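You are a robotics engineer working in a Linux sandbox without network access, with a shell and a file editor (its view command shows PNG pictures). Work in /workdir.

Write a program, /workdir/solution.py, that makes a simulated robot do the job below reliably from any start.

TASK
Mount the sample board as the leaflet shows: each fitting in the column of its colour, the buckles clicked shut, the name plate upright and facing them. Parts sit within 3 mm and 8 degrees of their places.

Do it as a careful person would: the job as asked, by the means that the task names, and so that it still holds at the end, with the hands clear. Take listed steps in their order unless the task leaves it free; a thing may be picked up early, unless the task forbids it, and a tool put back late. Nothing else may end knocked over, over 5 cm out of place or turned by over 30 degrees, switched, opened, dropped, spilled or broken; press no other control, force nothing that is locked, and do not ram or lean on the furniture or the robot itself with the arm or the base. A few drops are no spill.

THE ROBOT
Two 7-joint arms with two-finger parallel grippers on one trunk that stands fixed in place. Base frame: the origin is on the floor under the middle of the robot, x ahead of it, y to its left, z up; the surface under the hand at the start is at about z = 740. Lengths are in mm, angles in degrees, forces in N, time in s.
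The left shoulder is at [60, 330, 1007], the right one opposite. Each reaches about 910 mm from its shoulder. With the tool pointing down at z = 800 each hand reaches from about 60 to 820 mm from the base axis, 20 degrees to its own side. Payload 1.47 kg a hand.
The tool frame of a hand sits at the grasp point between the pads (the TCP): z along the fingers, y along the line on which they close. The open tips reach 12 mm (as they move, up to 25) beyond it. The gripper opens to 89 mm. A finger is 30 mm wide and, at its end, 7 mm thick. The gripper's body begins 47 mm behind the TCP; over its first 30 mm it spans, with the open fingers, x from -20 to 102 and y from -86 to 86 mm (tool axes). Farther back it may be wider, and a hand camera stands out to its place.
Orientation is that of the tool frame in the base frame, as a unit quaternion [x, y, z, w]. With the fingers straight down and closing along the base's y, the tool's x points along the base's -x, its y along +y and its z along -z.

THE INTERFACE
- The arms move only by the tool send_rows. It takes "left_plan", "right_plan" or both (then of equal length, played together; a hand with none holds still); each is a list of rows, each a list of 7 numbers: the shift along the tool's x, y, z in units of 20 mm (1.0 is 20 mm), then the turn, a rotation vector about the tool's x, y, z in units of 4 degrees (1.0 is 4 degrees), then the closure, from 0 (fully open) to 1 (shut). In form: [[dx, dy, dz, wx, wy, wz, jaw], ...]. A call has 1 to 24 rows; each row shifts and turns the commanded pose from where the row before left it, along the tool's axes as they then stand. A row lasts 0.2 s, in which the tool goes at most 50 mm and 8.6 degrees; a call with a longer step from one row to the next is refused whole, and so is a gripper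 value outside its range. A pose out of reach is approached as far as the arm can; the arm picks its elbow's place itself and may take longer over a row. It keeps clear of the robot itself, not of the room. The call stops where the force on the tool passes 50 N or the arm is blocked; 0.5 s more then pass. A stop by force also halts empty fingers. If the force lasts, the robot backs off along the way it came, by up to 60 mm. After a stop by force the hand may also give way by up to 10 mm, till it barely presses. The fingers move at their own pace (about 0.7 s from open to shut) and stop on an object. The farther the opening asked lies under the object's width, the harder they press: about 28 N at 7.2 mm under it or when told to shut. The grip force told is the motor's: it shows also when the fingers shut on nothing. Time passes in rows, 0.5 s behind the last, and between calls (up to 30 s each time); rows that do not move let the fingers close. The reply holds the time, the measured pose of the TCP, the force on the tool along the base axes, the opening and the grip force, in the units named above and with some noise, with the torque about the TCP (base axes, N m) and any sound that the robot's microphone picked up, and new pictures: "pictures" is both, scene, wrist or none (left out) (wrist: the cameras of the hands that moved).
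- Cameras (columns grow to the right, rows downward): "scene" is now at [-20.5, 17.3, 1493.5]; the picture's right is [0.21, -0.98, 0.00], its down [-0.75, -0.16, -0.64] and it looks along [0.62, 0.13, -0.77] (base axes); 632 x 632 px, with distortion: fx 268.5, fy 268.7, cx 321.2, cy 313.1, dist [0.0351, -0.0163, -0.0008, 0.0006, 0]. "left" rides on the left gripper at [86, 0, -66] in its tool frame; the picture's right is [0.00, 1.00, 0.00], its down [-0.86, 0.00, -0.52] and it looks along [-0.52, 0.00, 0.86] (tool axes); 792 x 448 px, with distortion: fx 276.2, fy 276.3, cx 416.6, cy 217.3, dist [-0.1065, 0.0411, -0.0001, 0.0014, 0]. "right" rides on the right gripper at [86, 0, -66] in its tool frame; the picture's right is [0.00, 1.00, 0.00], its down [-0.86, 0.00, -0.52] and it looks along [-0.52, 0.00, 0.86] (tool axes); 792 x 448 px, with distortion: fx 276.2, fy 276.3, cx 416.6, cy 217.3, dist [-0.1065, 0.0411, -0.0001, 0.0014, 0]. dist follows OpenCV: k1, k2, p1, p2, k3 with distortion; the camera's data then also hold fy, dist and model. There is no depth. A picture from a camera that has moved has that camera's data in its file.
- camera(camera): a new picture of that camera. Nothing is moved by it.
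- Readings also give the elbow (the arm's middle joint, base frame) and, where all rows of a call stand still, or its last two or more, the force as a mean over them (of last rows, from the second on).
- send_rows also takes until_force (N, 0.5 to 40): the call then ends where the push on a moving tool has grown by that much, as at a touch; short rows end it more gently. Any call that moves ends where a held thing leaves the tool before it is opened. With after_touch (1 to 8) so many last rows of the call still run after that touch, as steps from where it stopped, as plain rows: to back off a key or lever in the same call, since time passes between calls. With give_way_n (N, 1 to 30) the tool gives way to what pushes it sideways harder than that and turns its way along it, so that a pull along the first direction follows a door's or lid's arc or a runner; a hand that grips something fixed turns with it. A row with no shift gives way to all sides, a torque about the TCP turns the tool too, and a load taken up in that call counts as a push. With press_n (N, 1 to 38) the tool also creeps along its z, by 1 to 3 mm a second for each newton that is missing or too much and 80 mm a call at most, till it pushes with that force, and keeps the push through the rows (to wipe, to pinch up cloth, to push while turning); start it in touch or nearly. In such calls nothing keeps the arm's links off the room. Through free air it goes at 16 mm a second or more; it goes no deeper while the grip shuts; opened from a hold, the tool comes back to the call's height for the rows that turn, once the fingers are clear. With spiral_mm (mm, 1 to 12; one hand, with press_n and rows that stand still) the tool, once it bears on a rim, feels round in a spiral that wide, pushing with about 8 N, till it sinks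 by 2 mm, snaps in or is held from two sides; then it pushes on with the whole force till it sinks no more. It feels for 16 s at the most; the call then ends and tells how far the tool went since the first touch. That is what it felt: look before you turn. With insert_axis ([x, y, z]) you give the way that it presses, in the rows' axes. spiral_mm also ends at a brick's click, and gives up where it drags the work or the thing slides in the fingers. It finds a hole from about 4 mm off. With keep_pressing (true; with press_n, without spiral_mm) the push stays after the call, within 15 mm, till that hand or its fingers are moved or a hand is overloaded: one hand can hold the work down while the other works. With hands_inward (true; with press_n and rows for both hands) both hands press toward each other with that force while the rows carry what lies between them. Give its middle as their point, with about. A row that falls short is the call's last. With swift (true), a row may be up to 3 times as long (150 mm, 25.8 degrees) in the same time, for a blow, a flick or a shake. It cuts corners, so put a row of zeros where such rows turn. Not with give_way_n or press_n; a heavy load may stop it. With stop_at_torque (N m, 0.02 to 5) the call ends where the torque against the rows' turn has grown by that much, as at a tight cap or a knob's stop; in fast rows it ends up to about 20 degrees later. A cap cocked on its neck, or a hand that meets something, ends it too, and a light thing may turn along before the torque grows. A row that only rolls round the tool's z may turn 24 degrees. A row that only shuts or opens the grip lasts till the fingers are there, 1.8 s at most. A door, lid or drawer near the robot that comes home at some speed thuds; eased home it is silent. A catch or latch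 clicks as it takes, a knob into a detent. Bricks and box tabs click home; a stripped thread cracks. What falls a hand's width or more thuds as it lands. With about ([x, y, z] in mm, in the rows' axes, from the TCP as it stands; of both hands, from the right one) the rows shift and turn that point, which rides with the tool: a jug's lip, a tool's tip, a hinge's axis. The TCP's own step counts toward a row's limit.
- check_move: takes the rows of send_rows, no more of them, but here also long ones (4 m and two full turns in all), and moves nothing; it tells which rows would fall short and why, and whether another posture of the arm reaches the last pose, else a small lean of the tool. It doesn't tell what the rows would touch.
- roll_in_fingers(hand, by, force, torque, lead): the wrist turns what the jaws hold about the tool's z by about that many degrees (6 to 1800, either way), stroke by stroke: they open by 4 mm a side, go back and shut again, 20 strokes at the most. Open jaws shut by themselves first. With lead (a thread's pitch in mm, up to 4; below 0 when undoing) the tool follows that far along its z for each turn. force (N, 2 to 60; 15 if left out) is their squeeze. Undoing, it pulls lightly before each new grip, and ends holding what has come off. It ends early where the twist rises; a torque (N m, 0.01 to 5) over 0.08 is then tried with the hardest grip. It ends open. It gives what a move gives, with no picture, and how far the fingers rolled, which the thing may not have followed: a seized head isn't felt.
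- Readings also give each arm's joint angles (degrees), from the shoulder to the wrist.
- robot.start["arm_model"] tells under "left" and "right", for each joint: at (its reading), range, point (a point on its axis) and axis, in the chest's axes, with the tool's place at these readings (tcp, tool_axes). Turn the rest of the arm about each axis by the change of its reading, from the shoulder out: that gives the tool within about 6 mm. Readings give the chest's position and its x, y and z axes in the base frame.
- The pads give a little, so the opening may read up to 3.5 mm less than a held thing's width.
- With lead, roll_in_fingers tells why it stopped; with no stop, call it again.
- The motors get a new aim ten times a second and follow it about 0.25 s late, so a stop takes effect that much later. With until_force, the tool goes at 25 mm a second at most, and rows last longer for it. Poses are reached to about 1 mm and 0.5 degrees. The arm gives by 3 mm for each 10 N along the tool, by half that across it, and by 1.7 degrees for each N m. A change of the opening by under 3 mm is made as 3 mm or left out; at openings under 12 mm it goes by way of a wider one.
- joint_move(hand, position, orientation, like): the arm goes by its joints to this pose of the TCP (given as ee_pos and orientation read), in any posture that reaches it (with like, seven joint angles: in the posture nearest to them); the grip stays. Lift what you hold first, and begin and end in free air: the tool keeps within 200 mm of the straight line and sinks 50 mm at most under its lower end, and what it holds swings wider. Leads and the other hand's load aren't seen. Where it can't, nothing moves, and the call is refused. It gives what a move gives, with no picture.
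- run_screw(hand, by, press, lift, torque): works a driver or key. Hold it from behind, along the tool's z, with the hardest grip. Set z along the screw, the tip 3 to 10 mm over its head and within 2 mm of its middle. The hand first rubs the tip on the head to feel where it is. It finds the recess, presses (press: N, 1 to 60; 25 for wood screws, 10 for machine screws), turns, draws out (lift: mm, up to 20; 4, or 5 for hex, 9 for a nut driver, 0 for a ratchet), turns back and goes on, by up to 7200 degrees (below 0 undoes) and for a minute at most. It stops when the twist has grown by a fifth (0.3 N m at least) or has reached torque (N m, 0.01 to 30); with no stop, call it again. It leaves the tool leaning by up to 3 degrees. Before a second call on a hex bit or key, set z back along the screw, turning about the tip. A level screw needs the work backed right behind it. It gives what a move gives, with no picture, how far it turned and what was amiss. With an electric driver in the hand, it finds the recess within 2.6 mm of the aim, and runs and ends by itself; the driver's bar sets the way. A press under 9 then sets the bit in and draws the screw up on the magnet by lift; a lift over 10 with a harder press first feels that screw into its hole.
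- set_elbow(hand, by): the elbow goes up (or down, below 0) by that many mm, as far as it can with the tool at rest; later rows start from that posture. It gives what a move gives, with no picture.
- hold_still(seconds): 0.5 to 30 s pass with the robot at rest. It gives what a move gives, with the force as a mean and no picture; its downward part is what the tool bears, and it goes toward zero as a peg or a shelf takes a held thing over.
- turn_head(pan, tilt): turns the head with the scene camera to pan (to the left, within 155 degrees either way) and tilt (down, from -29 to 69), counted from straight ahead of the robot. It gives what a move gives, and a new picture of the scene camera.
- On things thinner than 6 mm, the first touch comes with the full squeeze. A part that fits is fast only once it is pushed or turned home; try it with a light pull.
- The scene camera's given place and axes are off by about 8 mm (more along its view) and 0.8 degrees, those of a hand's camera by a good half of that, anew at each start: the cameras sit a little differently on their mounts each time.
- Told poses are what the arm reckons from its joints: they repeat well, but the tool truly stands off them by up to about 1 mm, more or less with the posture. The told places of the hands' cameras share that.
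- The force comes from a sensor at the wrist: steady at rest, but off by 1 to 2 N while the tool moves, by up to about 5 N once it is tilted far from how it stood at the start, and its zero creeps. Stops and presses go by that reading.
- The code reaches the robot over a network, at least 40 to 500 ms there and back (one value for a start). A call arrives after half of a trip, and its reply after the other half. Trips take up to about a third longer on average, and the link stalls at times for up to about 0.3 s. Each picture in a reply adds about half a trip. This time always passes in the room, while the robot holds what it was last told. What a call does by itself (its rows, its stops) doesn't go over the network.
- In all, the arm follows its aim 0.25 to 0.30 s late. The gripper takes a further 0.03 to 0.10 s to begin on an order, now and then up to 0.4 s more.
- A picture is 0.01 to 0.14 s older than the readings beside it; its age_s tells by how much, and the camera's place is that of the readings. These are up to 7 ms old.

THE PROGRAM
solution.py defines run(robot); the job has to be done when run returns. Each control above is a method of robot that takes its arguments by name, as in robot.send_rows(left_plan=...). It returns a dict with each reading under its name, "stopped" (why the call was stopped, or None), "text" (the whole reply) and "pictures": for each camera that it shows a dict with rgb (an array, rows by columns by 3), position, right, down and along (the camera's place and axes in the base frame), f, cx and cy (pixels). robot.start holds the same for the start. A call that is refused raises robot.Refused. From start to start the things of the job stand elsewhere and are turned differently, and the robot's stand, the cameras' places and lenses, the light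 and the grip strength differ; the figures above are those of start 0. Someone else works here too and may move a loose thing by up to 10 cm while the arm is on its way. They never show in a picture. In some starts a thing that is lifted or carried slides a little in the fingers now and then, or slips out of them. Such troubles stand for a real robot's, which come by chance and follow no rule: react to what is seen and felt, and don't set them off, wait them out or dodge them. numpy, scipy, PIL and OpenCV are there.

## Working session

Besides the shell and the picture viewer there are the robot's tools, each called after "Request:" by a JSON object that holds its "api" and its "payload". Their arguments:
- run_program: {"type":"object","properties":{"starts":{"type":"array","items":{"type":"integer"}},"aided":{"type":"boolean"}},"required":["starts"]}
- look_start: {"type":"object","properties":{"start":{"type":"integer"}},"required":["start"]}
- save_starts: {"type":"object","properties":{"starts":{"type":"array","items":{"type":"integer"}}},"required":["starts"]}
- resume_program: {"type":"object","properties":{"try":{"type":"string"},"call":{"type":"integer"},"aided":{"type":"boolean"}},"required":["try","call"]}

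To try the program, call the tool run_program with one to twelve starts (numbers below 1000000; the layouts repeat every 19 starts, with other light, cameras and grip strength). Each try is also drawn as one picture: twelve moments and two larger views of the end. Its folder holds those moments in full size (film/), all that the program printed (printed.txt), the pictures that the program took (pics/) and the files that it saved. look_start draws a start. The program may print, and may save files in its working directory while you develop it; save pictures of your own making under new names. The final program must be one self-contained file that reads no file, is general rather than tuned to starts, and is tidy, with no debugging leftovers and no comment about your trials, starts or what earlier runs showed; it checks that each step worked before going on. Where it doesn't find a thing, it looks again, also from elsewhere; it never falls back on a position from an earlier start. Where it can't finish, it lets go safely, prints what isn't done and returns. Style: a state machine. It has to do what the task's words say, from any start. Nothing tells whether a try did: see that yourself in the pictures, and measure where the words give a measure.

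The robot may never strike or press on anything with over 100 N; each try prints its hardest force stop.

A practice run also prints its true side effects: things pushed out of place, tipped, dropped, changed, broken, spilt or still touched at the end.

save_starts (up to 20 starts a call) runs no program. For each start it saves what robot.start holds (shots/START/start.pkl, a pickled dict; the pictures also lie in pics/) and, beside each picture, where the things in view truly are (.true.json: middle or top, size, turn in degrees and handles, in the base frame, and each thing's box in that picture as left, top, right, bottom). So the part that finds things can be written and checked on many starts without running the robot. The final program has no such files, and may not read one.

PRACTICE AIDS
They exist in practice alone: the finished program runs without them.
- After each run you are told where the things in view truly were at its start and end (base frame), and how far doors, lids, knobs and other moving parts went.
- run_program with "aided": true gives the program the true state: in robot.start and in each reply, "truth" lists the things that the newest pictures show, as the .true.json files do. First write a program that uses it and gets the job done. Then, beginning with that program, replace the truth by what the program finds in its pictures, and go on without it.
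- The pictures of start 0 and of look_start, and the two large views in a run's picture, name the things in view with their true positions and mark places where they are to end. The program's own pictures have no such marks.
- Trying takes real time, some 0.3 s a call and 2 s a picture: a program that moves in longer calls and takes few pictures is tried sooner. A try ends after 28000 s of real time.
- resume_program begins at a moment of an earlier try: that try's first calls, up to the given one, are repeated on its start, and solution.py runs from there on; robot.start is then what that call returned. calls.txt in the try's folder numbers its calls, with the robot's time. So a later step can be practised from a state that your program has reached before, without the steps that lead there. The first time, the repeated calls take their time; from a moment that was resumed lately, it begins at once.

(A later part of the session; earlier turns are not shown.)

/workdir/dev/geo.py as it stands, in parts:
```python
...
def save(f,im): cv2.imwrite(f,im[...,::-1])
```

```bash
cd /workdir && cat src/d_hand.py; sed -n 1,200p src/e_world.py
```

```text
# ---------------------------------------------------------------- the hands

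DOWN = np.diag([-1.0, 1.0, -1.0, 1.0])
WRIST_BEHIND, WRIST_ASIDE, ARM_LENGTH = 246.8, 76.0, 645.0
CARRY_Z = 845.0
RESTING_PLACE = np.array([310.0, 400.0, 950.0])


def split_turn(pose):
    """A tool's orientation as a yaw and a lean (a rotation vector) off straight down."""
    turn = Rotation.from_matrix((pose @ DOWN)[:3, :3])
    _, _, z, w = turn.as_quat()
    yaw = np.degrees(2 * np.arctan2(z, w))
    return yaw, (Rotation.from_euler('z', -yaw, degrees=True) * turn).as_rotvec(degrees=True)


class Hand:
    """One arm with its gripper and camera. Its poses are the told ones shifted by offset,
    which puts the table at TABLE_Z and makes both arms agree."""

    def __init__(self, robot, name, readings):
        self.robot, self.name, self.readings = robot, name, readings
        self.side = 1 if name == 'left' else -1
        self.model = robot.start['arm_model'][name]
        self.chest = np.array(robot.start['chest position'], float)
        self.offset = np.zeros(3)
        self.jaw = 0.0
        self.aim = self.tool
        self.first_picture = robot.start['pictures'][name]
        self.camera = inv(self.tool) @ told_pose(self.first_picture)
        self.load = None
        self.parked = False
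        self.heard = ''

    @property
    def tool(self):
        pose = np.eye(4)
        pose[:3, :3] = Rotation.from_quat(self.readings[self.name + '_orientation']).as_matrix()
        pose[:3, 3] = self.readings[self.name + '_ee_pos']
        return shifted(pose, self.offset)

    @property
    def opening(self):
        return self.readings[self.name + '_width']

    @property
    def force(self):
        return np.array(self.readings[self.name + '_contact_force'])

    @property
    def shoulder(self):
        return self.chest + self.model['point'][0] + self.offset

    def azimuth(self, point):
        return np.degrees(np.arctan2(point[1] - self.shoulder[1], point[0] - self.shoulder[0]))

    def winding(self, pose):
        """How far the last joint stands from its end, about."""
        return (self.side * (split_turn(pose)[0] - self.azimuth(pose[:3, 3])) + 7) % 360 - 7

    def downward(self, point, winding):
        return frame(*point, self.azimuth(point) + self.side * winding) @ DOWN

    def spare_reach(self, pose):
        offset = pose[:3, 3] - WRIST_BEHIND * pose[:3, 2] - self.shoulder
        along = offset @ pose[:3, 2]
        return ARM_LENGTH - np.hypot(norm(offset - along * pose[:3, 2]) - WRIST_ASIDE, along)

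    def reaches(self, pose):
        lean = norm(split_turn(pose)[1])
        return (self.spare_reach(pose) >= 0 and 6 + lean / 3 <= self.winding(pose) <= 340 - lean / 3
                and norm((pose[:3, 3] - WRIST_BEHIND * pose[:3, 2] - self.shoulder)[:2]) > 195
                and self.side * pose[1, 3] > -240
                and norm(pose[:2, 3] - RESTING_PLACE[:2] * (1, -self.side)) > 230
                and (lean < 25 or self.joints_allow(pose)))

    def joints_allow(self, pose):
        joints, (low, high) = self.posture(pose), np.array(self.model['range']).T
        return (norm(difference(self.kinematics(joints)[0], pose)) < 1
                and np.all((joints > low + 8) & (joints < high - 8)))

    def within_reach(self, pose):
        """The pose, drawn toward the shoulder as far as it has to be."""
        inward = (self.shoulder - pose[:3, 3]) * (1, 1, 0)
        for _ in range(200):
            if self.spare_reach(pose) >= 0:
                break
            pose = shifted(pose, 2 * inward / norm(inward))
        return pose

    def line(self, start, goal, step=40.0, turn=8.0):
        """Poses on the straight way, which turn the wrist the way that it can."""
        yaws = [self.azimuth(p[:3, 3]) + self.side * self.winding(p) for p in (start, goal)]
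        leans = [split_turn(p)[1] for p in (start, goal)]
        count = int(np.ceil(max(norm(goal[:3, 3] - start[:3, 3]) / step, 1e-3,
                                (abs(yaws[1] - yaws[0]) + norm(leans[1] - leans[0])) / turn)))
        return [frame(*(start[:3, 3] + t * (goal[:3, 3] - start[:3, 3])), np.interp(t, (0, 1), yaws))
                @ from_twist(np.r_[0, 0, 0, leans[0] + t * (leans[1] - leans[0])]) @ DOWN
                for t in np.arange(1, count + 1) / count]

    def through(self, start, waypoints, step=40.0):
        return [pose for a, b in zip([start] + waypoints, waypoints) for pose in self.line(a, b, step)]

    def take(self, reply):
        self.readings.update({key: value for key, value in reply.items() if key != 'pictures'})
        self.heard += str(reply.get('heard', ''))
        return reply

    def follow(self, poses, **options):
        """Sends the poses as rows. Returns why the robot stopped, or None."""
        self.parked = False
        for first in range(0, len(poses), 24):
            stations = [self.aim] + poses[first:first + 24]
            rows = [(to_twist(inv(a) @ b) / np.repeat((20, 4), 3)).tolist() + [float(self.jaw)]
                    for a, b in zip(stations, stations[1:])]
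            reply = self.take(self.robot.send_rows(**{self.name + '_plan': rows}, **options))
            if reply['stopped']:
                self.aim = self.nearest_station(stations)
                return reply['stopped']
            self.aim = stations[-1]
        return None

    def nearest_station(self, stations):
        """The pose on the way through the stations that the tool got to."""
        tool, best = self.tool, []
        for a, b in zip(stations, stations[1:]):
            scale = np.repeat((1, 3), 3)
            step, done = difference(b, a), difference(tool, a) * scale
            part = np.clip(done @ (step * scale) / (norm(step * scale) ** 2 + 1e-9), 0, 1)
            best.append((norm(done - part * step * scale), nudged(a, part * step)))
        off, pose = min(best, key=lambda entry: entry[0])
        return pose if off < 3 else tool

    def go(self, *waypoints):
        """Moves through free air; true if the tool got there."""
        poses = [self.aim] + self.through(self.aim, list(waypoints))
        if self.follow(poses[1:]):
            passed = np.argmin([norm(difference(pose, self.tool)) for pose in poses])
            self.follow(self.line(self.aim, poses[max(0, passed - 1)]))
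            return False
        for _ in range(3):
            miss = difference(self.aim, self.tool)
            if norm(miss[:3]) < 2.5 and norm(miss[3:]) < 1.5:
                return True
            self.follow([self.aim])
        self.swing(self.tool)
        return False

    def feel(self, shift, force, step):
        """Moves straight till the push grows by force; true if something stopped it."""
        count = int(np.ceil(norm(shift) / step)) or 1
        poses = [shifted(self.aim, np.array(shift) * (i + 1) / count) for i in range(count)]
        return self.follow(poses, until_force=force) is not None

    def set_opening(self, width):
        self.jaw = float(np.clip(1 - width / JAW_SPAN, 0, 1))
        self.follow([self.aim])

    def view_of(self, picture):
        return View(picture, self.tool @ self.camera, self.tool, self.opening)

    def would_see(self, tool, points):
        """Whether the points would be well in view from this pose, with open jaws."""
        view = View(self.first_picture, tool @ self.camera, tool)
        return view.shows(points, 8) and np.all(np.abs(view.project(points)[:, 0] - view.centre[0]) < 260)

    def correct(self, shift):
        self.offset = self.offset + shift
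        self.aim = shifted(self.aim, shift)

    def look(self):
        """A picture with the arm at rest."""
        rows = [[0.0] * 6 + [self.jaw]]
        reply = self.take(self.robot.send_rows(**{self.name + '_plan': rows}, pictures='wrist'))
        return self.view_of(reply['pictures'][self.name])

    def kinematics(self, joints):
        """The tool's pose at these joint angles, and its twist for a degree of each joint."""
        pose, pivots, axes = frame(*self.chest + self.offset), [], []
        for point, axis, angle in zip(np.array(self.model['point']), np.array(self.model['axis']),
                                      np.asarray(joints) - self.model['at']):
            pivots.append(apply(pose, point))
            axes.append(pose[:3, :3] @ axis)
            turn = from_twist(np.r_[0, 0, 0, axis / norm(axis) * angle])
            pose = pose @ shifted(turn, point - apply(turn, point))
        end = frame(*self.model['tcp'])
        end[:3, :3] = np.array(self.model['tool_axes']).T
        tool = pose @ end
        return tool, np.c_[np.radians(np.cross(axes, tool[:3, 3] - pivots)), axes].T

    def posture(self, pose):
        """The joint angles for a pose, with the elbow upright over the line to the tool."""
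        joints = np.array([-self.side * self.azimuth(pose[:3, 3]), 10, 0, 110, 0, 60,
                           self.winding(pose) - 178])
        for _ in range(30):
            tool, slopes = self.kinematics(joints)
            slopes[:, 2] = 0
            step = np.linalg.lstsq(slopes, difference(pose, tool), rcond=1e-4)[0]
            joints += step * min(1, 20 / (norm(step) + 1e-9))
            if norm(step) < 0.02:
                break
        return joints

    def arc(self, start, goal):
        """The poses that a swing passes."""
        a, b = self.posture(start), self.posture(goal)
        count = int(max(np.abs(b - a) / (3, 4, 4, 5, 8, 8, 15))) + 2
        return [self.kinematics(joints)[0] for joints in np.linspace(a, b, count)]

    def legs(self, start, goal, depth=3):
        """Poses to swing through so that the tool doesn't sag on its way to goal."""
        arc, floor = self.arc(start, goal), min(start[2, 3], goal[2, 3])
        if not depth or min(pose[2, 3] for pose in arc) > floor - 10:
            return [goal]
        middle = arc[len(arc) // 2]
        middle = self.within_reach(raised(middle, floor + 8 - middle[2, 3]))
        return self.legs(start, middle, depth - 1) + self.legs(middle, goal, depth - 1)

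    def swing(self, goal, splits=2):
        """Goes to a pose by the joints, in shorter stretches if need be; true if the tool got there."""
        self.parked = False
        try:
            reply = self.take(self.robot.joint_move(
                hand=self.name, position=(goal[:3, 3] - self.offset).tolist(),
                orientation=Rotation.from_matrix(goal[:3, :3]).as_quat().tolist(),
                like=self.posture(goal).tolist()))
        except self.robot.Refused:
            note('REFUSED', splits, self.aim, goal, self.posture(goal))
            if not splits:
                return self.follow(self.line(self.aim, goal)) is None
            arc = self.arc(self.aim, goal)
            return self.swing(arc[len(arc) // 2], splits - 1) and self.swing(goal, splits - 1)
        self.aim = self.tool if reply['stopped'] else goal
        return not reply['stopped']

    def resting_pose(self):
        return self.downward(RESTING_PLACE * (1, self.side, 1), 20)


# ---------------------------------------------------------------- what is known of the table

LEAFLET_HALF_WIDTH, LEAFLET_HEIGHT, LEAFLET_LEAN, LEAFLET_EDGE_Z = 215.0, 270.0, 0.52, 2.0
LEAFLET_FOOT = slab(rectangle(0, 100, -LEAFLET_HALF_WIDTH, LEAFLET_HALF_WIDTH), -1, 0)  # its lowest part
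LEAFLET_SLOPE = frame(pitch=-np.degrees(np.arctan2(1, LEAFLET_LEAN)))
ROUND = ('barrel lock', 'cord end')
SOCKETED = ('name plate', 'barrel lock')
LOOKS_LOWER = {'barrel lock': 1.0, 'cord end': 0.2, 'name plate': 0.3}  # for their rounded edges
BARELY_KNOWN = 0.2  # of the way that a part faces
CELL = 5.0
CELLS = np.dstack(np.meshgrid(np.arange(100, 1150, CELL), np.arange(-950, 950, CELL), [TABLE_Z],
                              indexing='ij')).reshape(210, 380, 3)


class Grip:
    """A way to hold a part: the tool's pose in the part's frame."""

    def __init__(self, yaw, pitch, centre, width, tip_height, cost, rolls, doubt=2.0):
        turn = frame(yaw=yaw, pitch=pitch) @ DOWN
        low_side = np.sign(-turn[2, 0])
        tip = tip_depth(width - 1)
        over_centre = turn[:3, :3] @ (low_side * min(15, abs(pitch) / 2), 0, tip)
        lowest = turn[:3, :3] @ (low_side * 15, 0, tip)
        self.pose = shifted(turn, (centre[0] - over_centre[0], centre[1] - over_centre[1],
                                   tip_height - lowest[2]))
        self.width, self.pitch, self.cost = width, pitch, cost
        self.rolls, self.doubt = rolls, doubt
        self.key = (round(yaw / 15) % 24, pitch)
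        self.tips = np.array([(x, y * width / 2, tip) for x in (-15, 15) for y in (-1, 1)])

    def fits(self, opening):
        """Whether the fingers hold the part at this opening."""
        return -2.5 - self.doubt < opening - self.width < self.doubt

    def settled(self, held):
        """A part's pose in the tool frame once the pads have centred and squared it."""
        planned = inv(self.pose)
        if not self.rolls:
            turn = to_twist(inv(held) @ planned)[5]
            held = held @ frame(yaw=turn)
        return shifted(held, (0, planned[1, 3] - held[1, 3], 0))


def grips_for(kind, shape):
    depth, width, _ = shape.high - shape.low
    along, across = (90, 270), (0, 180)
    every = range(0, 360, 15)
    ways = {'name plate': [(along, (0, y), depth, 14, abs(y) / 5) for y in (0, -20, 20)],
            'barrel lock': [((yaw,), (0, 0), 16, 10, 3 * abs(np.sin(np.radians(yaw)))) for yaw in every],
            'cord end': [(every, (0, 0), 15.7, 1.8, 0)],
            'strap ring': [(across, (-4, 0), width, 1.5, 0), (along, (0, 0), depth, 1.5, 1)],
            'strap slider': [(across, (0, 0), width, 1.5, 1), (along, (0, 0), depth, 1.5, 0)],
            'buckle housing': [(across, (-3, 0), width, 2, 0), (along, (0, 0), depth, 2, 2)],
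            'buckle prong': [(across, (-25.5, 0), width - 2, 2, 0)]}[kind]
    grips = [Grip(yaw, pitch, centre, size, tip, cost + 1.5 * abs(pitch), kind in ROUND)
             for yaws, centre, size, tip, cost in ways for yaw in yaws
             for pitch in (0, -10, 10, -20, 20, -32, 32, -45, 45)]
    return [grip for grip in grips if apply(grip.pose, BODY_CORNERS)[:, 2].min() > 8]


def tumbles_for(kind):
    """The ways in which a part that has fallen may lie, roughly."""
    if kind in ROUND:
        return [frame(pitch=180), frame()] + [frame(yaw=yaw, pitch=pitch) for pitch in (45, 90, 135)
                                              for yaw in range(0, 360, 20)]
    yaws = range(0, 180, 10) if kind == 'name plate' else range(0, 360, 15)
    return [frame(yaw=yaw, pitch=pitch, roll=roll) for yaw in yaws
            for pitch, roll in ((0, 0), (90, 0), (-90, 0), (0, 90))]


def surface_points(outline, heights, spacing=4.0):
    """Points on and within the convex hull of an outline, at each of the heights."""
    hull = cv2.convexHull(np.float32(outline))
    corners = hull[:, 0].astype(float)
    points = [row[:2] for row in edge_samples(corners, 0, 1, 0, spacing)] + list(corners)
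    (x0, y0), (x1, y1) = corners.min(0), corners.max(0)
    points += [(x, y) for x in np.arange(x0 + 3, x1, 6) for y in np.arange(y0 + 3, y1, 6)
               if cv2.pointPolygonTest(hull, (float(x), float(y)), False) > 0]
    return np.array([(*point, z) for point in points for z in heights])


class Part:
    def __init__(self, kind, colour):
        self.kind, self.colour = kind, colour
        self.name = kind if kind == 'name plate' else f'{colour} {kind}'
        self.shape = SHAPES[kind](COLUMNS[colour][0])
        self.place = place_on_board(kind, colour)
        self.grips = grips_for(kind, self.shape)
        self.cloud = surface_points(self.shape.points[:, :2], (self.shape.high[2], 1))
        self.turns = {'cord end': range(0, 360, 15), 'barrel lock': (0, 180),
                      'strap slider': (0, 180)}.get(kind, (0,))
        self.yaws = {'cord end': (0,), 'barrel lock': range(0, 180, 30), 'name plate': range(0, 180, 10),
                     'strap slider': range(0, 180, 12)}.get(kind, range(0, 360, 12))
        self.pose = self.last_seen = None
        self.trust = self.facing = self.top = 0.0
        self.mounted = self.clicked = False
        self.misses = 0  # close looks that didn't find it; in harsh light a poorer match has to do

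    def locate(self, pose, trust):
        self.pose, self.trust = pose, trust
        self.last_seen, self.top = self.middle, self.outline[:, 2].max()

    def lose(self):
        self.pose, self.trust, self.facing = None, 0.0, 0.0

    @property
    def front_known(self):
        return self.facing >= BARELY_KNOWN or self.kind not in SOCKETED

    @property
    def middle(self):
        return apply(self.pose, self.shape.middle)

    @property
    def outline(self):
        return apply(self.pose, self.shape.points)


def colour_share(view, part, pose):
    """How much of the part's top shows in its colour, or None if it is not all in view.
    Where glare hides much of the top, the walls count too."""
    points = apply(pose, part.shape.points)
    if not view.shows(points):
        return None
    box = box_around(view, points, 2)
    top, wall = np.moveaxis(paint(view, part.shape, pose, box, 1)[..., :2] > 0.5, 2, 0)
    coloured, glare = (crop(view.classes[name], box) for name in (part.colour, 'glare'))
    telling = coloured | ~glare
    if (top & telling).sum() < 0.7 * top.sum():
        top = (top | wall) & telling
    return coloured[top].mean() if top.any() else None


def ripple(view, pose, side, z):
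    """How unevenly bright a band along one face of the plate is."""
    y, z = np.meshgrid(np.arange(-44, 44.1, 0.5), z + np.arange(-3, 3.1, 0.5))
    pixels = view.project(apply(pose, np.dstack([np.full_like(y, 5 * side), y, z])))
    light = cv2.remap(view.rgb[..., :2].sum(2), pixels.astype(np.float32), None, cv2.INTER_LINEAR)
    light = gaussian_filter1d(light.mean(0) + 1, 1.5)
    return 1.5 * np.median(np.abs(light / gaussian_filter1d(light, 8) - 1))


def read_plate(view, pose):
    """The plate's pose with its lettering high up at -x, and whether the view shows enough for that."""
    side = np.sign(apply(inv(pose), view.pose[:3, 3])[0])
    face = apply(pose, [(5 * side, y, z) for y, z in rectangle(-44, 44, 8, 24)])
    area = abs(cv2.contourArea(np.float32(view.project(face))))
    if area < 700 or not view.shows(face):
        return pose, 0.0
    high, low = (ripple(view, pose, side, z) for z in (LETTERING_Z, PLATE_HEIGHT - LETTERING_Z))
    note('ripple', high, low, area)
    if 0.025 < max(high, low) < 0.06:
        return pose, 0.0
    if low > max(0.06, 2 * high):
        pose = pose @ frame(z=PLATE_HEIGHT, roll=180)
    return (pose @ frame(yaw=180) if (max(high, low) > 0.04) == (side > 0) else pose), 1.0


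def read_lock(view, pose):
    """The lock's pose with its cross hole along x, and how plainly the view shows that."""
    sight = view.pose[:3, 3] - apply(pose, (0, 0, LOCK_HOLE_Z))
    toward = np.degrees(np.arctan2(sight[1], sight[0]))
    upright = frame(*pose[:3, 3], toward)
    angles = np.arange(-66, 66.1, 1.5)
    a, z = np.meshgrid(np.radians(angles), LOCK_HOLE_Z + np.array([-6, -5, -1, 0, 1, 4, 4.5]))
    skin = apply(upright, np.dstack([8 * np.cos(a), 8 * np.sin(a), z]))
    slant = norm(sight[:2]) / norm(sight)
    plain = slant * resolution(view, pose[:3, 3])
    if slant < 0.35 or plain < 0.4:
        return pose, 0.0
    light = cv2.remap(view.rgb.max(2), view.project(skin).astype(np.float32), None, cv2.INTER_LINEAR)
    dark = gaussian_filter1d(1 - light[2:5].mean(0) / (light[[0, 1, 5, 6]].mean(0) + 1), 4)
    peak = np.argmax(dark)
    if dark[peak] < 0.15:
        return frame(*pose[:3, 3], toward + 90), 0.05 * plain
    weight = np.maximum(dark - dark[peak] / 2, 0) * (np.abs(angles - angles[peak]) < 35)
    aside = np.average(angles, weights=weight)
    return frame(*pose[:3, 3], toward + aside), min(plain, 0.6) * (1.0 if abs(aside) < 40 else 0.3)


def fit_leaflet(views, leaflet):
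    """The leaflet's pose, moved so that its lower edge lies where the views show the mat to end."""
    x, y = np.meshgrid(np.arange(-20, 20.1, 0.5), np.linspace(-0.9, 0.9, 41) * LEAFLET_HALF_WIDTH)
    strip, ends = apply(leaflet, np.dstack([x, y, np.full_like(x, LEAFLET_EDGE_Z)])), []
    for view in views:
        mat = view.lookup(view.classes['mat'], strip, False)
        plain = view.lookup(~view.hand_mask(8), strip, False).all(1) & (resolution(view, strip[:, 0]) > 0.6)
        plain &= mat[:, :8].all(1) & ~mat[:, -8:].any(1)
        ends += zip(x[0, mat.sum(1)[plain]], y[plain, 0])
    if len(ends) < 60:
        return leaflet
    x, y = np.transpose(ends)
    offset, yaw = least_squares(lambda line: line[0] - np.radians(line[1]) * y - x, (0, 0), loss='soft_l1').x
    return leaflet @ frame(offset - LEAFLET_EDGE_Z * LEAFLET_LEAN, yaw=yaw)


class World:
    """The board, the parts and whatever else stands on the table."""
```

```bash
cd /workdir && cat src/z_debug.py; ls dev; ls runs/046_start711; ls runs/046_start711/pics | tail -20
```

```text
import pickle, time, traceback
np.set_printoptions(precision=2, suppress=True, linewidth=220)
LOG = {'views': [], 'notes': []}
import builtins
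_LINES = []
def print(*a):
    _LINES.append(' '.join(map(str, a)))
def note(*a):
    print('   ', *[np.round(to_twist(x), 2) if isinstance(x, np.ndarray) and x.shape == (4, 4) else round(float(x), 3) if isinstance(x, (float, np.floating)) else x for x in a])
class Spy:
    def __init__(s, r): s.r = r; s.start = r.start; s.Refused = r.Refused; s.n = 0; s.truth = None
    def __getattr__(s, k):
        def call(**kw):
            s.n += 1; rep = getattr(s.r, k)(**kw)
            if rep.get('truth'): s.truth = rep['truth']
            st = rep.get('stopped')
            LOG.setdefault('calls',{})[s.n]=(k,kw,{a:b for a,b in rep.items() if a not in ('pictures','truth','text')})
            if st and 'as much as was asked' not in st: print('    STOP', s.n, k, st[:260])
            if 'fell short' in rep.get('text', '') or 'out of reach' in rep.get('text', ''): print('    SHORT', s.n, rep['text'][:300])
            if rep.get('heard'): print('    SOUND', s.n, rep['heard'])
            return rep
        return call
_look = Hand.look
def _dlook(self):
    v = _look(self); J = JOB
    LOG['views'].append(dict(call=self.robot.n, hand=self.name, state=J.state_name, pose=v.pose, tool=v.tool, opening=v.opening, board=J.world.board,
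        part=J.part.name if J.part else None, held=J.held if J.world.held else None, truth=self.robot.truth,
        parts={p.name: (p.pose, p.mounted) for p in J.world.parts}))
    return v
Hand.look = _dlook
def snapshot(J):
    w=J.world
    return dict(board=w.board, leaflet=w.leaflet, tall=w.tall.astype('f'), clutter=w.clutter.astype('f'), maps=[np.packbits(m) for m in (w.mat,w.seen,w.sharp)],
        parts=[{k:v for k,v in p.__dict__.items() if k not in ('shape','grips','cloud','place','turns','yaws')} for p in w.parts],
        hands=[dict(offset=h.offset,camera=h.camera,jaw=h.jaw,aim=h.aim,parked=h.parked) for h in J.hands],
        start={k:J.robot.start[k] for k in ('arm_model','chest position')})
def restore(J,S):
    w=J.world; w.board,w.leaflet,w.tall,w.clutter=S['board'],S['leaflet'],S['tall'],S['clutter']
    w.mat,w.seen,w.sharp=[np.unpackbits(m)[:w.mat.size].reshape(w.mat.shape)>0 for m in S['maps']]
    for p,d in zip(w.parts,S['parts']):
        p.__dict__.update(d)
        if p.pose is not None: p.locate(p.pose,p.trust)
    for h,d in zip(J.hands,S['hands']): h.__dict__.update(d)
def run(robot):
    global JOB
    robot = Spy(robot)
    if SNAP: robot.start=dict(robot.start,**SNAP['start'],pictures={n:dict(position=(0,0,0),right=(1,0,0),down=(0,1,0),along=(0,0,1),rgb=np.zeros((448,792,3),'u1'),f=276.2,cx=416.6,cy=217.3,dist=[-0.1065,0.0411,0,0,0]) for n in ('left','right')}); robot.n=SNAP['call']
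    J = JOB = Job(robot); state = J.clear_arms; LOG['snaps']={}
    if SNAP: restore(J,SNAP); state=J.choose
    try:
        if SETUP: state=SETUP(J) or state
        while state:
            J.state_name = state.__name__; t0 = time.process_time(); n0 = robot.n
            if J.state_name=='choose':
                LOG['snaps'][n0]=dict(snapshot(J),call=n0)
            nxt = state(); R = J.hands[0].readings
            h = J.move.hand if J.move else J.hands[0]
            if J.state_name != 'choose':
                print(f"[{n0}-{robot.n}] t={R['time_s']:.0f} cpu={time.process_time()-t0:.1f} {J.state_name} {J.part.name if J.part else ''} {h.name} J={np.round(R[h.name+'_joint angles']).astype(int).tolist()}")
            if J.state_name == 'approach' and J.move:
                m = J.move; note('plan', 'mounts' if m.mounts else f'RELAY {m.goal[:3,3]}', 'cost', m.cost, 'gripyaw', m.grip.key[0]*15, 'pitch', m.grip.pitch, 'open', m.opening, 'facing', J.part.facing, None if J.part.pose is None else J.part.pose)
            if J.state_name == 'survey':
                note('board', J.world.board, 'leaflet', J.world.leaflet, 'clutter', len(J.world.clutter))
                for hd in J.hands: note(hd.name, hd.camera, hd.offset)
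                for p in J.world.parts: note(p.name, None if p.pose is None else np.r_[p.pose[:3, 3], heading(p.pose)], p.trust, p.facing)
                LOG['maps'] = (J.world.mat.copy(), J.world.seen.copy(), J.world.clutter, J.world.tall)
            if STOP_AT and STOP_AT(J): break
            state = nxt
    except Exception:
        print(traceback.format_exc())
    pickle.dump(LOG, open('log.pkl', 'wb')); open('log.txt', 'w').write('\n'.join(_LINES) + '\n')
    builtins.print('unmounted:', [p.name for p in J.world.parts if not p.mounted], 'snaps', sum('SOUND' in l and 'snap' in l for l in _LINES))
SNAP = SETUP = None
STOP_AT = None
base.py
board0.pkl
casts.py
chain.py
colstat.py
drops.py
ed.py
elbow.py
endcheck.py
fitboard.py
geo.py
glare.py
inject.py
lg.py
locks.pkl
locks.py
mont.py
off.py
pale.py
seated.pkl
seated.py
shares.py
sumr.sh
sun.py
sunfind.py
t1.py
t2.py
t3.py
t4.py
t5.py
t6.py
t7.py
t8.py
t9.py
t_fit.py
t_id.py
tfind.py
tlock.py
tseat.py
ttrack.py
wall.py
x_hyst.py
x_plug.py
calls.txt
film
film.png
log.pkl
log.txt
pics
printed.txt
solution.py
197_left.json
197_left.png
201_right.json
201_right.png
204_left.json
204_left.png
209_left.json
209_left.png
212_right.json
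212_right.png
216_left.json
216_left.png
220_left.json
220_left.png
224_right.json
224_right.png
227_left.json
227_left.png
232_left.json
232_left.png
```

```bash
cd /workdir && sed -n 200,552p src/e_world.py
```

```text
    """The board, the parts and whatever else stands on the table."""

    def __init__(self):
        self.board = None
        self.parts = [Part('name plate', 'orange')]
        self.parts += [Part(kind, colour) for kind in list(SHAPES)[1:] for colour in COLUMNS]
        self.held = None
        self.mat = np.zeros(CELLS.shape[:2], bool)
        self.seen = np.zeros(CELLS.shape[:2], bool)
        self.sharp = np.zeros(CELLS.shape[:2], bool)
        self.leaflet = None
        self.tall = self.clutter = np.zeros((0, 3))
        self.board_points = np.vstack(
            [surface_points(outline, (height,)) for outline, _, height in holder_outlines()]
            + [surface_points(BOARD_OUTLINE, (0,))])

    @property
    def tall_things(self):
        return np.vstack([self.tall, self.clutter])

    def on_board(self, point, margin=0.0):
        return np.all(np.abs(apply(inv(self.board), point)[..., :2]) < BOARD_HALF + margin, -1)

    def level(self, point):
        return TABLE_Z + BOARD_THICKNESS * self.on_board(point)

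    def target(self, part):
        return self.board @ part.place

    def housing_of(self, plug):
        return next(p for p in self.parts if (p.kind, p.colour) == ('buckle housing', plug.colour))

    def askew(self, part):
        """Whether a part lies other than upright on the table or the board."""
        return part.pose[2, 2] < 0.99 or abs(part.pose[2, 3] - self.level(part.middle)) > 2.5

    def misplacement(self, part):
        """How far (mm, degrees) a part is from its place."""
        if part.pose is None or self.askew(part):
            return np.inf, np.inf
        miss = inv(self.target(part)) @ part.pose
        turn = min(abs(wrap(heading(miss) - turn)) for turn in part.turns)
        return norm(miss[:3, 3]), turn * (part.kind != 'cord end')

    def in_place(self, part, slack=1.0):
        shift, turn = self.misplacement(part)
        return shift < 2.5 * slack and turn < 4.0 * slack

    def carry_height(self, hanging=35.0):
        """How high the TCP has to be to pass over all parts, with so much hanging under it."""
        top = max(part.top for part in self.parts if part is not self.held)
        return max(CARRY_Z, max(top, TABLE_Z + BOARD_THICKNESS + PLATE_HEIGHT) + hanging + 15)

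    def cover_of_parts(self, view, parts, grow):
        return view.cover([p.outline for p in parts if p.pose is not None], grow)

    def scenery(self, without=None):
        """The board, the leaflet and the known parts but for one, as (shape, pose, colour)."""
        things = [(shape, self.board, colour) for shape, colour in BOARD_PIECES]
        if self.leaflet is not None:
            things.append((LEAFLET_FOOT, self.leaflet @ LEAFLET_SLOPE, 'print'))
        known = [p for p in self.parts if p.pose is not None and p is not without]
        return things + [(p.shape, p.pose, p.colour) for p in sorted(known, key=lambda p: p.middle[2])]

    def backdrop(self, part, pose):
        """The known things (shape, pose) round a part in this pose."""
        middle, reach = apply(pose, part.shape.middle), norm(part.shape.high - part.shape.middle) + 25

        def near(shape, at):
            local = apply(inv(at), middle)
            return norm(local - np.clip(local, shape.low, shape.high)) < reach

        return [(shape, at) for shape, at, _ in self.scenery(part) if near(shape, at)]

    def markings(self, view):
        """The mask of all on the board that is not its plain field."""
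        return (grown(drawn(view, self.scenery()[:len(BOARD_PIECES)], COLUMNS), 3)
                | self.cover_of_parts(view, [p for p in self.parts if p.mounted], 4))

    def map_table(self, view):
        free = ~view.hand_mask(8)
        shown = view.lookup(free, CELLS, False) & (resolution(view, CELLS) > 0.3)
        shown &= (CELLS - view.pose[:3, 3]) @ view.pose[:3, 2] > 0.5 * norm(CELLS - view.pose[:3, 3], axis=-1)
        self.mat |= shown & view.lookup(opened(view.classes['mat'], 3), CELLS, False)
        self.seen |= shown
        self.sharp |= shown & (resolution(view, CELLS) > 0.75)

    def table_top(self):
        """The mask of the table's cells."""
        _, labels, stats, _ = cv2.connectedComponentsWithStats(opened(self.mat, 5).astype(np.uint8))
        top = np.zeros(self.mat.shape, np.uint8)
        if len(stats) > 1:
            biggest = (labels == 1 + np.argmax(stats[1:, 4])).astype(np.uint8)
            cv2.fillConvexPoly(top, cv2.convexHull(cv2.findNonZero(biggest)), 1)
        return top > 0

    def find_leaflet(self, views):
        """Finds the leaflet's lower edge: a straight end of the mat, with mat on both sides."""
        state = np.where(self.mat, -1.0, 1.0) * self.seen * ~self.on_board(CELLS, 3)
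        half = int(LEAFLET_HALF_WIDTH / CELL)
        kernel = np.zeros((9, 2 * half + 13), np.float32)
        kernel[:4, 6:-6], kernel[5:, 6:-6] = -1, 1
        kernel[5:, :5] = kernel[5:, -5:] = -4
        best = (0.0, None)
        for yaw in np.arange(-40, 40.1, 1.0):
            x, y = np.meshgrid(np.arange(100, 450, CELL), np.arange(-600, 600, CELL), indexing='ij')
            axes = self.board @ frame(yaw=yaw)
            spots = apply(axes, np.dstack([x, y, 0 * x]))
            cells = ((spots[..., 1::-1] - CELLS[0, 0, 1::-1]) / CELL).astype(np.float32)
            fit = cv2.filter2D(cv2.remap(state.astype(np.float32), cells, None, cv2.INTER_LINEAR), -1,
                               kernel / np.abs(kernel).sum(), borderType=cv2.BORDER_CONSTANT)
            index = np.unravel_index(np.argmax(fit), fit.shape)
            if fit[index] > best[0]:
                best = (fit[index], frame(*spots[index][:2], TABLE_Z, heading(axes)))
        if best[0] > 0.5:
            self.leaflet = fit_leaflet(views, best[1])
            y, z = np.meshgrid(np.linspace(-1, 1, 55) * LEAFLET_HALF_WIDTH,
                               np.arange(0, LEAFLET_HEIGHT + 1, 9))
            front = np.c_[z.ravel() * LEAFLET_LEAN, y.ravel(), z.ravel()]
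            ends = front[np.abs(front[:, 1]) == LEAFLET_HALF_WIDTH]
            back = ends * (-1, 1, 1) + (2 * LEAFLET_HEIGHT * LEAFLET_LEAN, 0, 0)
            self.tall = apply(self.leaflet, np.vstack([front, back]))

    def find_clutter(self):
        """Marks what else stands on the table, and the walls that may stand around it."""
        top = self.table_top()
        odd = ~grown(~top, 2) & self.seen & ~self.mat & ~self.on_board(CELLS, 15)
        for part in self.parts:
            if part.pose is not None:
                odd &= norm(CELLS[..., :2] - part.middle[:2], axis=-1) > norm(part.shape.high[:2]) + 10
        if self.leaflet is not None:
            local = apply(inv(self.leaflet), CELLS)
            odd &= (local[..., 0] < -10) | (np.abs(local[..., 1]) > LEAFLET_HALF_WIDTH + 60)
        odd = opened(odd, 7)
        sides = CELLS[..., 0] > CELLS[top][:, 0].min() + 50
        outside, inside = grown(top, 9) & ~grown(top, 8), grown(~top, 6) & ~grown(~top, 5)
        self.clutter = np.vstack([CELLS[odd | outside & sides][::3] + (0, 0, 100)]
                                 + [CELLS[inside & sides][::3] + (0, 0, z) for z in (250, 350)])

    def obstacles(self, without):
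        """Points on the board and on the parts, but for one."""
        return np.vstack([apply(self.board, self.board_points)]
                         + [apply(p.pose, p.cloud) for p in self.parts
                            if p.pose is not None and p is not without])

    def refine(self, view, part, pose, rounds=4):
        """Fits an upright part that lies about at pose; returns the pose and the fit's score."""
        freedoms = ON_A_LEVEL[:2] if part.kind in ROUND else ON_A_LEVEL
        sag, shape = LOOKS_LOWER.get(part.kind, 0.6), part.shape
        if part.kind in SOCKETED and norm((pose - self.target(part))[:3, 3]) < 4:
            shape = shape.above(HOLDER_HEIGHT[part.kind] + sag)
        backdrop = self.backdrop(part, pose)
        pose, score = fit_shape([view], shape, raised(pose, -sag), freedoms, backdrop, rounds)
        return raised(pose, sag), score

    def sight_board(self, view, hidden):
        """The board's pose as this view has it, or None. Follows the board if it has slid."""
        hidden = hidden | view.hand_mask(6) | self.cover_of_parts(view, self.parts, 4)
        tight, loose = ((6, 4, 2.5, 1.5), (1.0, 0.15)), ((10, 7, 4, 2.5, 1.5), (3.0, 0.4))
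        fits = [fit_board(view, self.board, hidden, *limits) for limits in (tight, loose)]
        if max(share for _, share in fits) < 0.55:
            yaws = heading(self.board) + np.arange(-20, 21, 2)
            rough, _ = spot_board(view, self.board[2, 3], self.board[:2, 3], 110, yaws, 0.7)
            fits.append(fit_board(view, rough, hidden, *loose))
        board, share = max(fits, key=lambda fit: fit[1])
        note('board', difference(board, self.board), share)
        if share < 0.4:
            return None
        level = frame(*board[:2, 3], self.board[2, 3], heading(board))
        slid = difference(level, self.board)
        if norm(slid[:2]) > 1.8 or abs(slid[5]) > 0.4:
            for part in self.parts:
                if part.pose is not None and self.on_board(part.middle):
                    part.locate(level @ inv(self.board) @ part.pose, part.trust)
            self.board = level
        return board

    def lined_up(self, view):
        """The view, with its camera moved so that the board shows where it is known to be."""
        board = self.sight_board(view, False)
        if board is not None:
            view.pose = self.board @ inv(board) @ view.pose
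        return view

    def record(self, view, part, pose, trust):
        """Notes where a part lies, and which way it faces as far as that shows."""
        before = pose if part.pose is None else part.pose
        turned = abs(wrap(2 * (heading(pose) - heading(before)))) > 10 and part.kind == 'name plate'
        if turned or part.pose is None or norm(before[:3, 3] - pose[:3, 3]) > 4:
            part.facing = 0.0
        if part.kind == 'name plate':
            read, plain = read_plate(view, pose)
            pose = read if plain else turned_like(pose, before)
            part.facing = max(part.facing, plain)
        elif part.kind == 'barrel lock':
            read, plain = read_lock(view, pose)
            turn = wrap(heading(turned_like(read, before)) - heading(before))
            if abs(turn) < 15:
                part.facing = np.hypot(part.facing, plain)
                weight = plain ** 2 / (part.facing ** 2 + 1e-9)
            else:
                weight, part.facing = plain >= part.facing, max(part.facing, plain)
            pose = frame(*pose[:3, 3], heading(before) + weight * turn)
        part.locate(pose, trust)

    def track(self, view, part):
        """Looks for a part where it was; true if it is there."""
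        pose, score = self.refine(view, part, part.pose, 6)
        share = colour_share(view, part, pose)
        note('track', part.name, difference(pose, part.pose), score, share)
        wanted = max(0.5, 0.85 - 0.1 * part.misses)
        if self.on_board(pose[:3, 3]):
            wanted = 0.5 if part.colour == 'white' else 0.3
        if score < wanted or (share or 0) < 0.5 or norm(difference(pose, part.pose)[:3]) > 6:
            return False
        self.record(view, part, pose, resolution(view, pose[:3, 3]))
        return True

    def revisit(self, view, part):
        """Takes in a view that is aimed at one part."""
        if view.shows(part.outline):
            if not self.track(view, part):
                part.misses += 1
                part.lose()
            self.observe(view, None if part.pose is None else part)

    def sits(self, views, part):
        """Takes a part to be on its holder if two of the views show it there."""
        part.locate(self.target(part), 0.0)
        views = [view for view in views if view.shows(part.outline)]
        if sum(self.track(view, part) and self.misplacement(part)[0] < 2 for view in views) < 2:
            part.lose()
        return part.pose is not None

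    def strays(self, view, part):
        """The places at which a view shows a part's colour though nothing known is there."""
        known = grown(drawn(view, self.scenery(part), [part.colour]), 3) | view.hand_mask(6)
        known |= view.cover([self.tall] * (self.leaflet is not None))
        mask = opened(view.classes[part.colour] & ~known, 3)
        count, labels = cv2.connectedComponents(grown(mask, 4).astype(np.uint8))
        table, spots = self.table_top(), []
        for index in range(1, count):
            pixels = np.argwhere(mask & (labels == index))[:, ::-1]
            spot = view.at_height(pixels.mean(0), TABLE_Z + 8)[0]
            spot = view.at_height(pixels.mean(0), self.level(spot) + 8)[0]
            cell = np.clip(np.rint((spot - CELLS[0, 0])[:2] / CELL), 0, np.array(table.shape) - 1).astype(int)
            sharpness = resolution(view, spot)
            if table[tuple(cell)] and sharpness > 0.55 and 20 < len(pixels) / sharpness ** 2 < 6000:
                spots.append(spot)
        return spots

    def pin_down(self, views, part, spot):
        """The score and the pose of the part's best fit, in any posture, to what is near spot."""
        weights = [evidence(view, part.colour, self.scenery(part)) for view in views]
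        guesses = guess_poses(views, weights, part.shape, tumbles_for(part.kind), spot, self.level(spot))
        fits, tried = [], []
        for _, pose in guesses:
            points = apply(pose, part.shape.points)
            gaps = (norm(points[:, None] - other, axis=-1).min(1).mean() for other in tried)
            if len(fits) < 4 and all(gap > 1 for gap in gaps):
                tried.append(points)
                pose, score = fit_shape(views, part.shape, pose, np.eye(6), self.backdrop(part, pose), 7)
                backing = support(views, weights, part.shape, pose)
                fits.append((score * (backing > 20), backing, pose))
        most = max(backing for _, backing, _ in fits)
        score, _, pose = max(fits, key=lambda fit: fit[0] + 0.1 * fit[1] / (abs(most) + 1))
        note('pinned', part.name, spot, score, most, pose)
        return score, pose

    def accept(self, views, part, pose):
        """Notes a pose that was fitted in any posture."""
        part.lose()
        if pose[2, 2] < 0 and part.kind not in ROUND:
            pose = pose @ frame(z=part.shape.high[2], roll=180)
        middle = apply(pose, part.shape.middle)
        level = self.level(middle)
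        if pose[2, 2] > np.cos(np.radians(15 if part.kind in ROUND else 4)) and abs(pose[2, 3] - level) < 2.5:
            pose = frame(*middle[:2], level, heading(pose)) @ frame(*-part.shape.middle[:2])
        part.locate(pose, 2.0)
        for view in views:
            if not self.askew(part):
                self.record(view, part, part.pose, 2.0)
            elif part.kind == 'name plate':
                part.locate(read_plate(view, part.pose)[0], 2.0)
        for view in views:
            self.observe(view, part)

    def observe(self, view, sure=None):
        """Brings the loose parts' poses up to date from a view, but for the one that is sure."""
        fixed = [p for p in self.parts if p.pose is not None and (p is sure or self.askew(p))]
        loose = [p for p in self.parts if not p.mounted and p is not self.held and p not in fixed]
        for part in loose:
            if part.pose is not None and resolution(view, part.middle) > 0.6:
                share = colour_share(view, part, part.pose)
                if share is not None and share < 0.1 and not self.hidden(view, part):
                    part.lose()
        ignore = self.markings(view) | self.cover_of_parts(view, fixed, 3)
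        for blob in find_blobs(view, ignore):
            spot = view.at_height(blob.centre, TABLE_Z + 12)[0]
            parts = [p for p in loose if p.colour == blob.colour]
            if parts and resolution(view, spot) > 0.55:
                self.explain(blob, parts, spot)

    def hidden(self, view, part):
        """Whether the leaflet or the plate may stand between the camera and a part."""
        bodies = [self.tall] if len(self.tall) else []
        bodies += [p.outline for p in self.parts[:1] if p.pose is not None and p is not part]
        return view.lookup(view.cover(bodies, 2), [part.middle], False)[0]

    def explain(self, blob, parts, spot):
        view = blob.view
        sharpness = resolution(view, spot)
        here = [p for p in parts if p.pose is not None
                and norm(view.project(p.middle) - blob.centre) < 10 * sharpness]
        for part in here:
            if part.trust > 0.9 * sharpness and blob.match(part.shape, part.pose, 2)[0] > 0.93:
                return self.record(view, part, part.pose, part.trust)
        trials = identify(blob, [(p.shape, np.eye(4), p.yaws) for p in parts], self.level(spot))
        scores = []
        for i in np.argsort([-score for score, _ in trials])[:2]:
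            score, pose = trials[i]
            if score > 0.7 and score > max(trial[0] for trial in trials) - 0.06:
                pose, _ = self.refine(view, parts[i], pose, 3)
                scores.append((blob.match(parts[i].shape, pose, 1)[0], parts[i], pose))
        scores.sort(key=lambda entry: -entry[0])
        if not scores or scores[0][0] < 0.88:
            return None
        score, part, pose = scores[0]
        lead = score - scores[1][0] if len(scores) > 1 else 0.06
        trust = sharpness * np.clip(lead / 0.03, 0.3, 1) * np.clip((score - 0.86) / 0.08, 0.3, 1)
        if trust > max([p.trust for p in here if p is not part] + [0.8 * part.trust]):
            for other in here:
                if other is not part:
                    other.lose()
            self.record(view, part, pose, trust)
        return None


def clearance(tool, opening, points, load=None):
    """The least distance from the gripper and its load (points in the tool frame) to those
    points that are higher than its tips."""
    points = points[norm(points[:, :2] - tool[:2, 3], axis=1) < 330]
    tips = apply(tool, [(x, 0, tip_depth(opening)) for x in (-15, 15)])[:, 2].min()
    local = apply(inv(tool), points[points[:, 2] > tips - 0.5])
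    local = local[(np.abs(local[:, 0] - 25) < 120) & (np.abs(local[:, 1]) < 120)]
    if not len(local):
        return 30.0
    boxes = finger_boxes(opening) + BODY_BOXES
    if load is not None:
        boxes.append(np.c_[load.min(0), load.max(0)].ravel())
    boxes = np.array(boxes)[:, None]
    gaps = np.maximum(np.maximum(boxes[..., ::2] - local, local - boxes[..., 1::2]), 0)
    return min(30.0, np.sqrt((gaps ** 2).sum(-1).min()))
```

```bash
cd /workdir && sed -n 1,175p src/a_shapes.py; grep -n "def clearance" -A32 src/*.py | cut -d- -f3- | head -60; cat dev/inject.py | head -60; python - <<'E'
from PIL import Image
ims=[Image.open(f'runs/046_start711/pics/{n}.png') for n in ('220_left','224_right','227_left','232_left')]
W,H=ims[0].size
o=Image.new('RGB',(2*W,2*H))
for i,m in enumerate(ims): o.paste(m,((i%2)*W,(i//2)*H))
o.save('v/a.png')
E
```

```text
"""Mounts the sample board in the leaflet's order.

Lengths are in mm and angles in degrees; poses are 4x4 matrices, in the base
frame unless named otherwise. The board's frame lies in the middle of its top,
x from the labels to the name plate. A part's frame lies in the middle of its
underside and has the board's axes once the part is mounted.
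"""
import copy
import itertools

import cv2
import numpy as np
from scipy.ndimage import gaussian_filter1d, map_coordinates
from scipy.optimize import least_squares, linear_sum_assignment
from scipy.spatial.transform import Rotation

inv = np.linalg.inv
norm = np.linalg.norm


# ---------------------------------------------------------------- poses

def frame(x=0.0, y=0.0, z=0.0, yaw=0.0, pitch=0.0, roll=0.0):
    pose = np.eye(4)
    pose[:3, :3] = Rotation.from_euler('ZYX', [yaw, pitch, roll], degrees=True).as_matrix()
    pose[:3, 3] = x, y, z
    return pose


def from_twist(twist):
    """The pose of a shift and a rotation vector."""
    pose = np.eye(4)
    pose[:3, :3] = cv2.Rodrigues(np.radians(np.asarray(twist[3:], float)))[0]
    pose[:3, 3] = twist[:3]
    return pose


def to_twist(pose):
    return np.r_[pose[:3, 3], Rotation.from_matrix(pose[:3, :3]).as_rotvec(degrees=True)]


def nudged(pose, twist):
    """The pose shifted along, and turned about, the base axes at its own origin."""
    out = pose.copy()
    out[:3, :3] = from_twist(twist)[:3, :3] @ pose[:3, :3]
    out[:3, 3] += twist[:3]
    return out


def shifted(pose, shift):
    out = pose.copy()
    out[:3, 3] += shift
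    return out


def raised(pose, height):
    return shifted(pose, (0.0, 0.0, height))


def difference(pose, origin):
    """The twist that nudges origin to pose."""
    turn = Rotation.from_matrix(pose[:3, :3] @ origin[:3, :3].T)
    return np.r_[pose[:3, 3] - origin[:3, 3], turn.as_rotvec(degrees=True)]


def apply(pose, points):
    return np.asarray(points, float) @ pose[:3, :3].T + pose[:3, 3]


def heading(pose):
    return np.degrees(np.arctan2(pose[1, 0], pose[0, 0]))


def wrap(angle):
    return (angle + 180.0) % 360.0 - 180.0


def turned_like(pose, other):
    """The pose or its half turn, whichever heads more like the other."""
    return pose if abs(wrap(heading(pose) - heading(other))) <= 90 else pose @ frame(yaw=180)


# ---------------------------------------------------------------- shapes

def rectangle(x0, x1, y0, y1):
    return np.array([(x0, y0), (x1, y0), (x1, y1), (x0, y1)], float)


def circle(radius, x=0.0, y=0.0, count=20):
    angles = np.arange(count) * 2 * np.pi / count
    return np.c_[x + radius * np.cos(angles), y + radius * np.sin(angles)]


def around(point, radius=18.0):
    """Four points round a point, on its level."""
    return point + np.c_[circle(radius, count=4), np.zeros(4)]


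def dee(back, straight, front, half_width):
    """A D's outline: flat at x = back, with straight sides up to x = straight."""
    angles = np.radians(np.linspace(-90, 90, 15))
    bow = np.c_[straight + (front - straight) * np.cos(angles), half_width * np.sin(angles)]
    return np.vstack([[(back, -half_width)], bow, [(back, half_width)]])


def mirrored(half):
    """A whole outline from its half on the +y side, given from +x to -x."""
    half = np.array(half, float)
    return np.vstack([half, half[::-1] * (1, -1)])


class Shape:
    """Flat faces in groups. Painting goes from the far group to the near one,
    and within a group from the walls to the caps."""

    def __init__(self):
        self.points = np.zeros((0, 3))
        self.loops, self.normals, self.centres = [], [], []
        self.groups, self.caps, self.inner = [], [], []

    def _ring(self, outline, z):
        first = len(self.points)
        self.points = np.vstack([self.points, np.c_[outline, np.broadcast_to(z, len(outline))]])
        return np.arange(first, len(self.points))

    def _face(self, loops, normal, group, cap, inner=False):
        self.loops.append(loops)
        self.normals.append(np.array(normal) / norm(normal))
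        self.centres.append(self.points[loops[0]].mean(0))
        self.groups.append(group)
        self.caps.append(cap)
        self.inner.append(inner)

    def _walls(self, low, high, group, inner):
        for i in range(len(low)):
            quad = np.array([low[i - 1], low[i], high[i], high[i - 1]])
            a, b, c, d = self.points[quad]
            self._face([quad], np.cross(c - a, d - b) * (-1 if inner else 1), group, False, inner)

    def tube(self, levels, holes=(), group=0):
        """A body through anticlockwise outlines at rising heights, with holes right through it."""
        rings = [self._ring(outline, z) for z, outline in levels]
        for low, high in zip(rings, rings[1:]):
            self._walls(low, high, group, False)
        bottom, top = [rings[0]], [rings[-1]]
        for hole in holes:
            bottom.append(self._ring(hole, levels[0][0]))
            top.append(self._ring(hole, levels[-1][0]))
            self._walls(bottom[-1], top[-1], group, True)
        self._face(bottom, (0, 0, -1), group, True)
        self._face(top, (0, 0, 1), group, True)
        return self

    def prism(self, outline, z0, z1, holes=(), group=0):
        return self.tube([(z0, outline), (z1, outline)], holes, group)

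    def opening(self, points, normal, group=0):
        """A dark opening in a wall."""
        self._face([self._ring(points[:, :2], points[:, 2])], normal, group, True, True)
        return self

    def done(self):
        self.normals, self.centres = np.array(self.normals), np.array(self.centres)
        self.groups, self.caps, self.inner = map(np.array, (self.groups, self.caps, self.inner))
        self.group_centres = np.array([self.centres[self.groups == g].mean(0) for g in self.groups])
        self.low, self.high = self.points.min(0), self.points.max(0)
        self.middle = (self.low + self.high) / 2
        return self

    def above(self, z):
        """What shows of the shape when it stands z deep in a socket."""
        shape = copy.copy(self)
        shape.points = np.maximum(self.points, (-np.inf, -np.inf, z))
        return shape

src/e_world.py:538:def clearance(tool, opening, points, load=None):
    """The least distance from the gripper and its load (points in the tool frame) to those
    points that are higher than its tips."""
    points = points[norm(points[:, :2] - tool[:2, 3], axis=1) < 330]
    tips = apply(tool, [(x, 0, tip_depth(opening)) for x in (-15, 15)])[:, 2].min()
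    local = apply(inv(tool), points[points[:, 2] > tips - 0.5])
    local = local[(np.abs(local[:, 0] - 25) < 120) & (np.abs(local[:, 1]) < 120)]
    if not len(local):
        return 30.0
    boxes = finger_boxes(opening) + BODY_BOXES
    if load is not None:
        boxes.append(np.c_[load.min(0), load.max(0)].ravel())
    boxes = np.array(boxes)[:, None]
    gaps = np.maximum(np.maximum(boxes[..., ::2] - local, local - boxes[..., 1::2]), 0)
    return min(30.0, np.sqrt((gaps ** 2).sum(-1).min()))
_carry = Job.carry
_rng = np.random.default_rng(SEED)
def carry(J):
    i = J.world.parts.index(J.part)
    if i not in DROPS or not J.move.mounts: return _carry(J)
    DROPS.remove(i); hand = J.move.hand
    J.rise(hand, CARRY_Z)
    goal = J.move.goal @ inv(J.held); goal = hand.within_reach(raised(goal, CARRY_Z - goal[2,3]))
    way = J.planner.route(hand, goal)
    arc = [p for a, b in zip([hand.aim] + way, way) for p in hand.arc(a, b)]
    k = min(int(_rng.uniform(0, 1) * len(arc)), len(arc) - 2)
    at = hand.within_reach(raised(arc[k], CARRY_Z - arc[k][2,3]))
    d = (arc[k+1] - arc[k])[:3,3] * (1,1,0); d /= norm(d) + 1e-9; v = _rng.uniform(3, 25)
    if clearance(shifted(at, d*v*4), 89, J.world.tall) < 25: v = 0
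    J.travel(hand, at)
    rows = [(at[:3,:3].T @ d * v/20).tolist() + [0,0,0, 1.0 if n < 1 else 1 - (J.move.grip.width+14)/JAW_SPAN] for n in range(4)]
    hand.take(hand.robot.send_rows(**{hand.name+'_plan': rows})); hand.aim = hand.tool; hand.jaw = 1.0
    hand.follow([hand.aim]*3); print('INJECTED', J.part.name, hand.tool[:3,3], v)
    return J.dropped
Job.carry = carry
```

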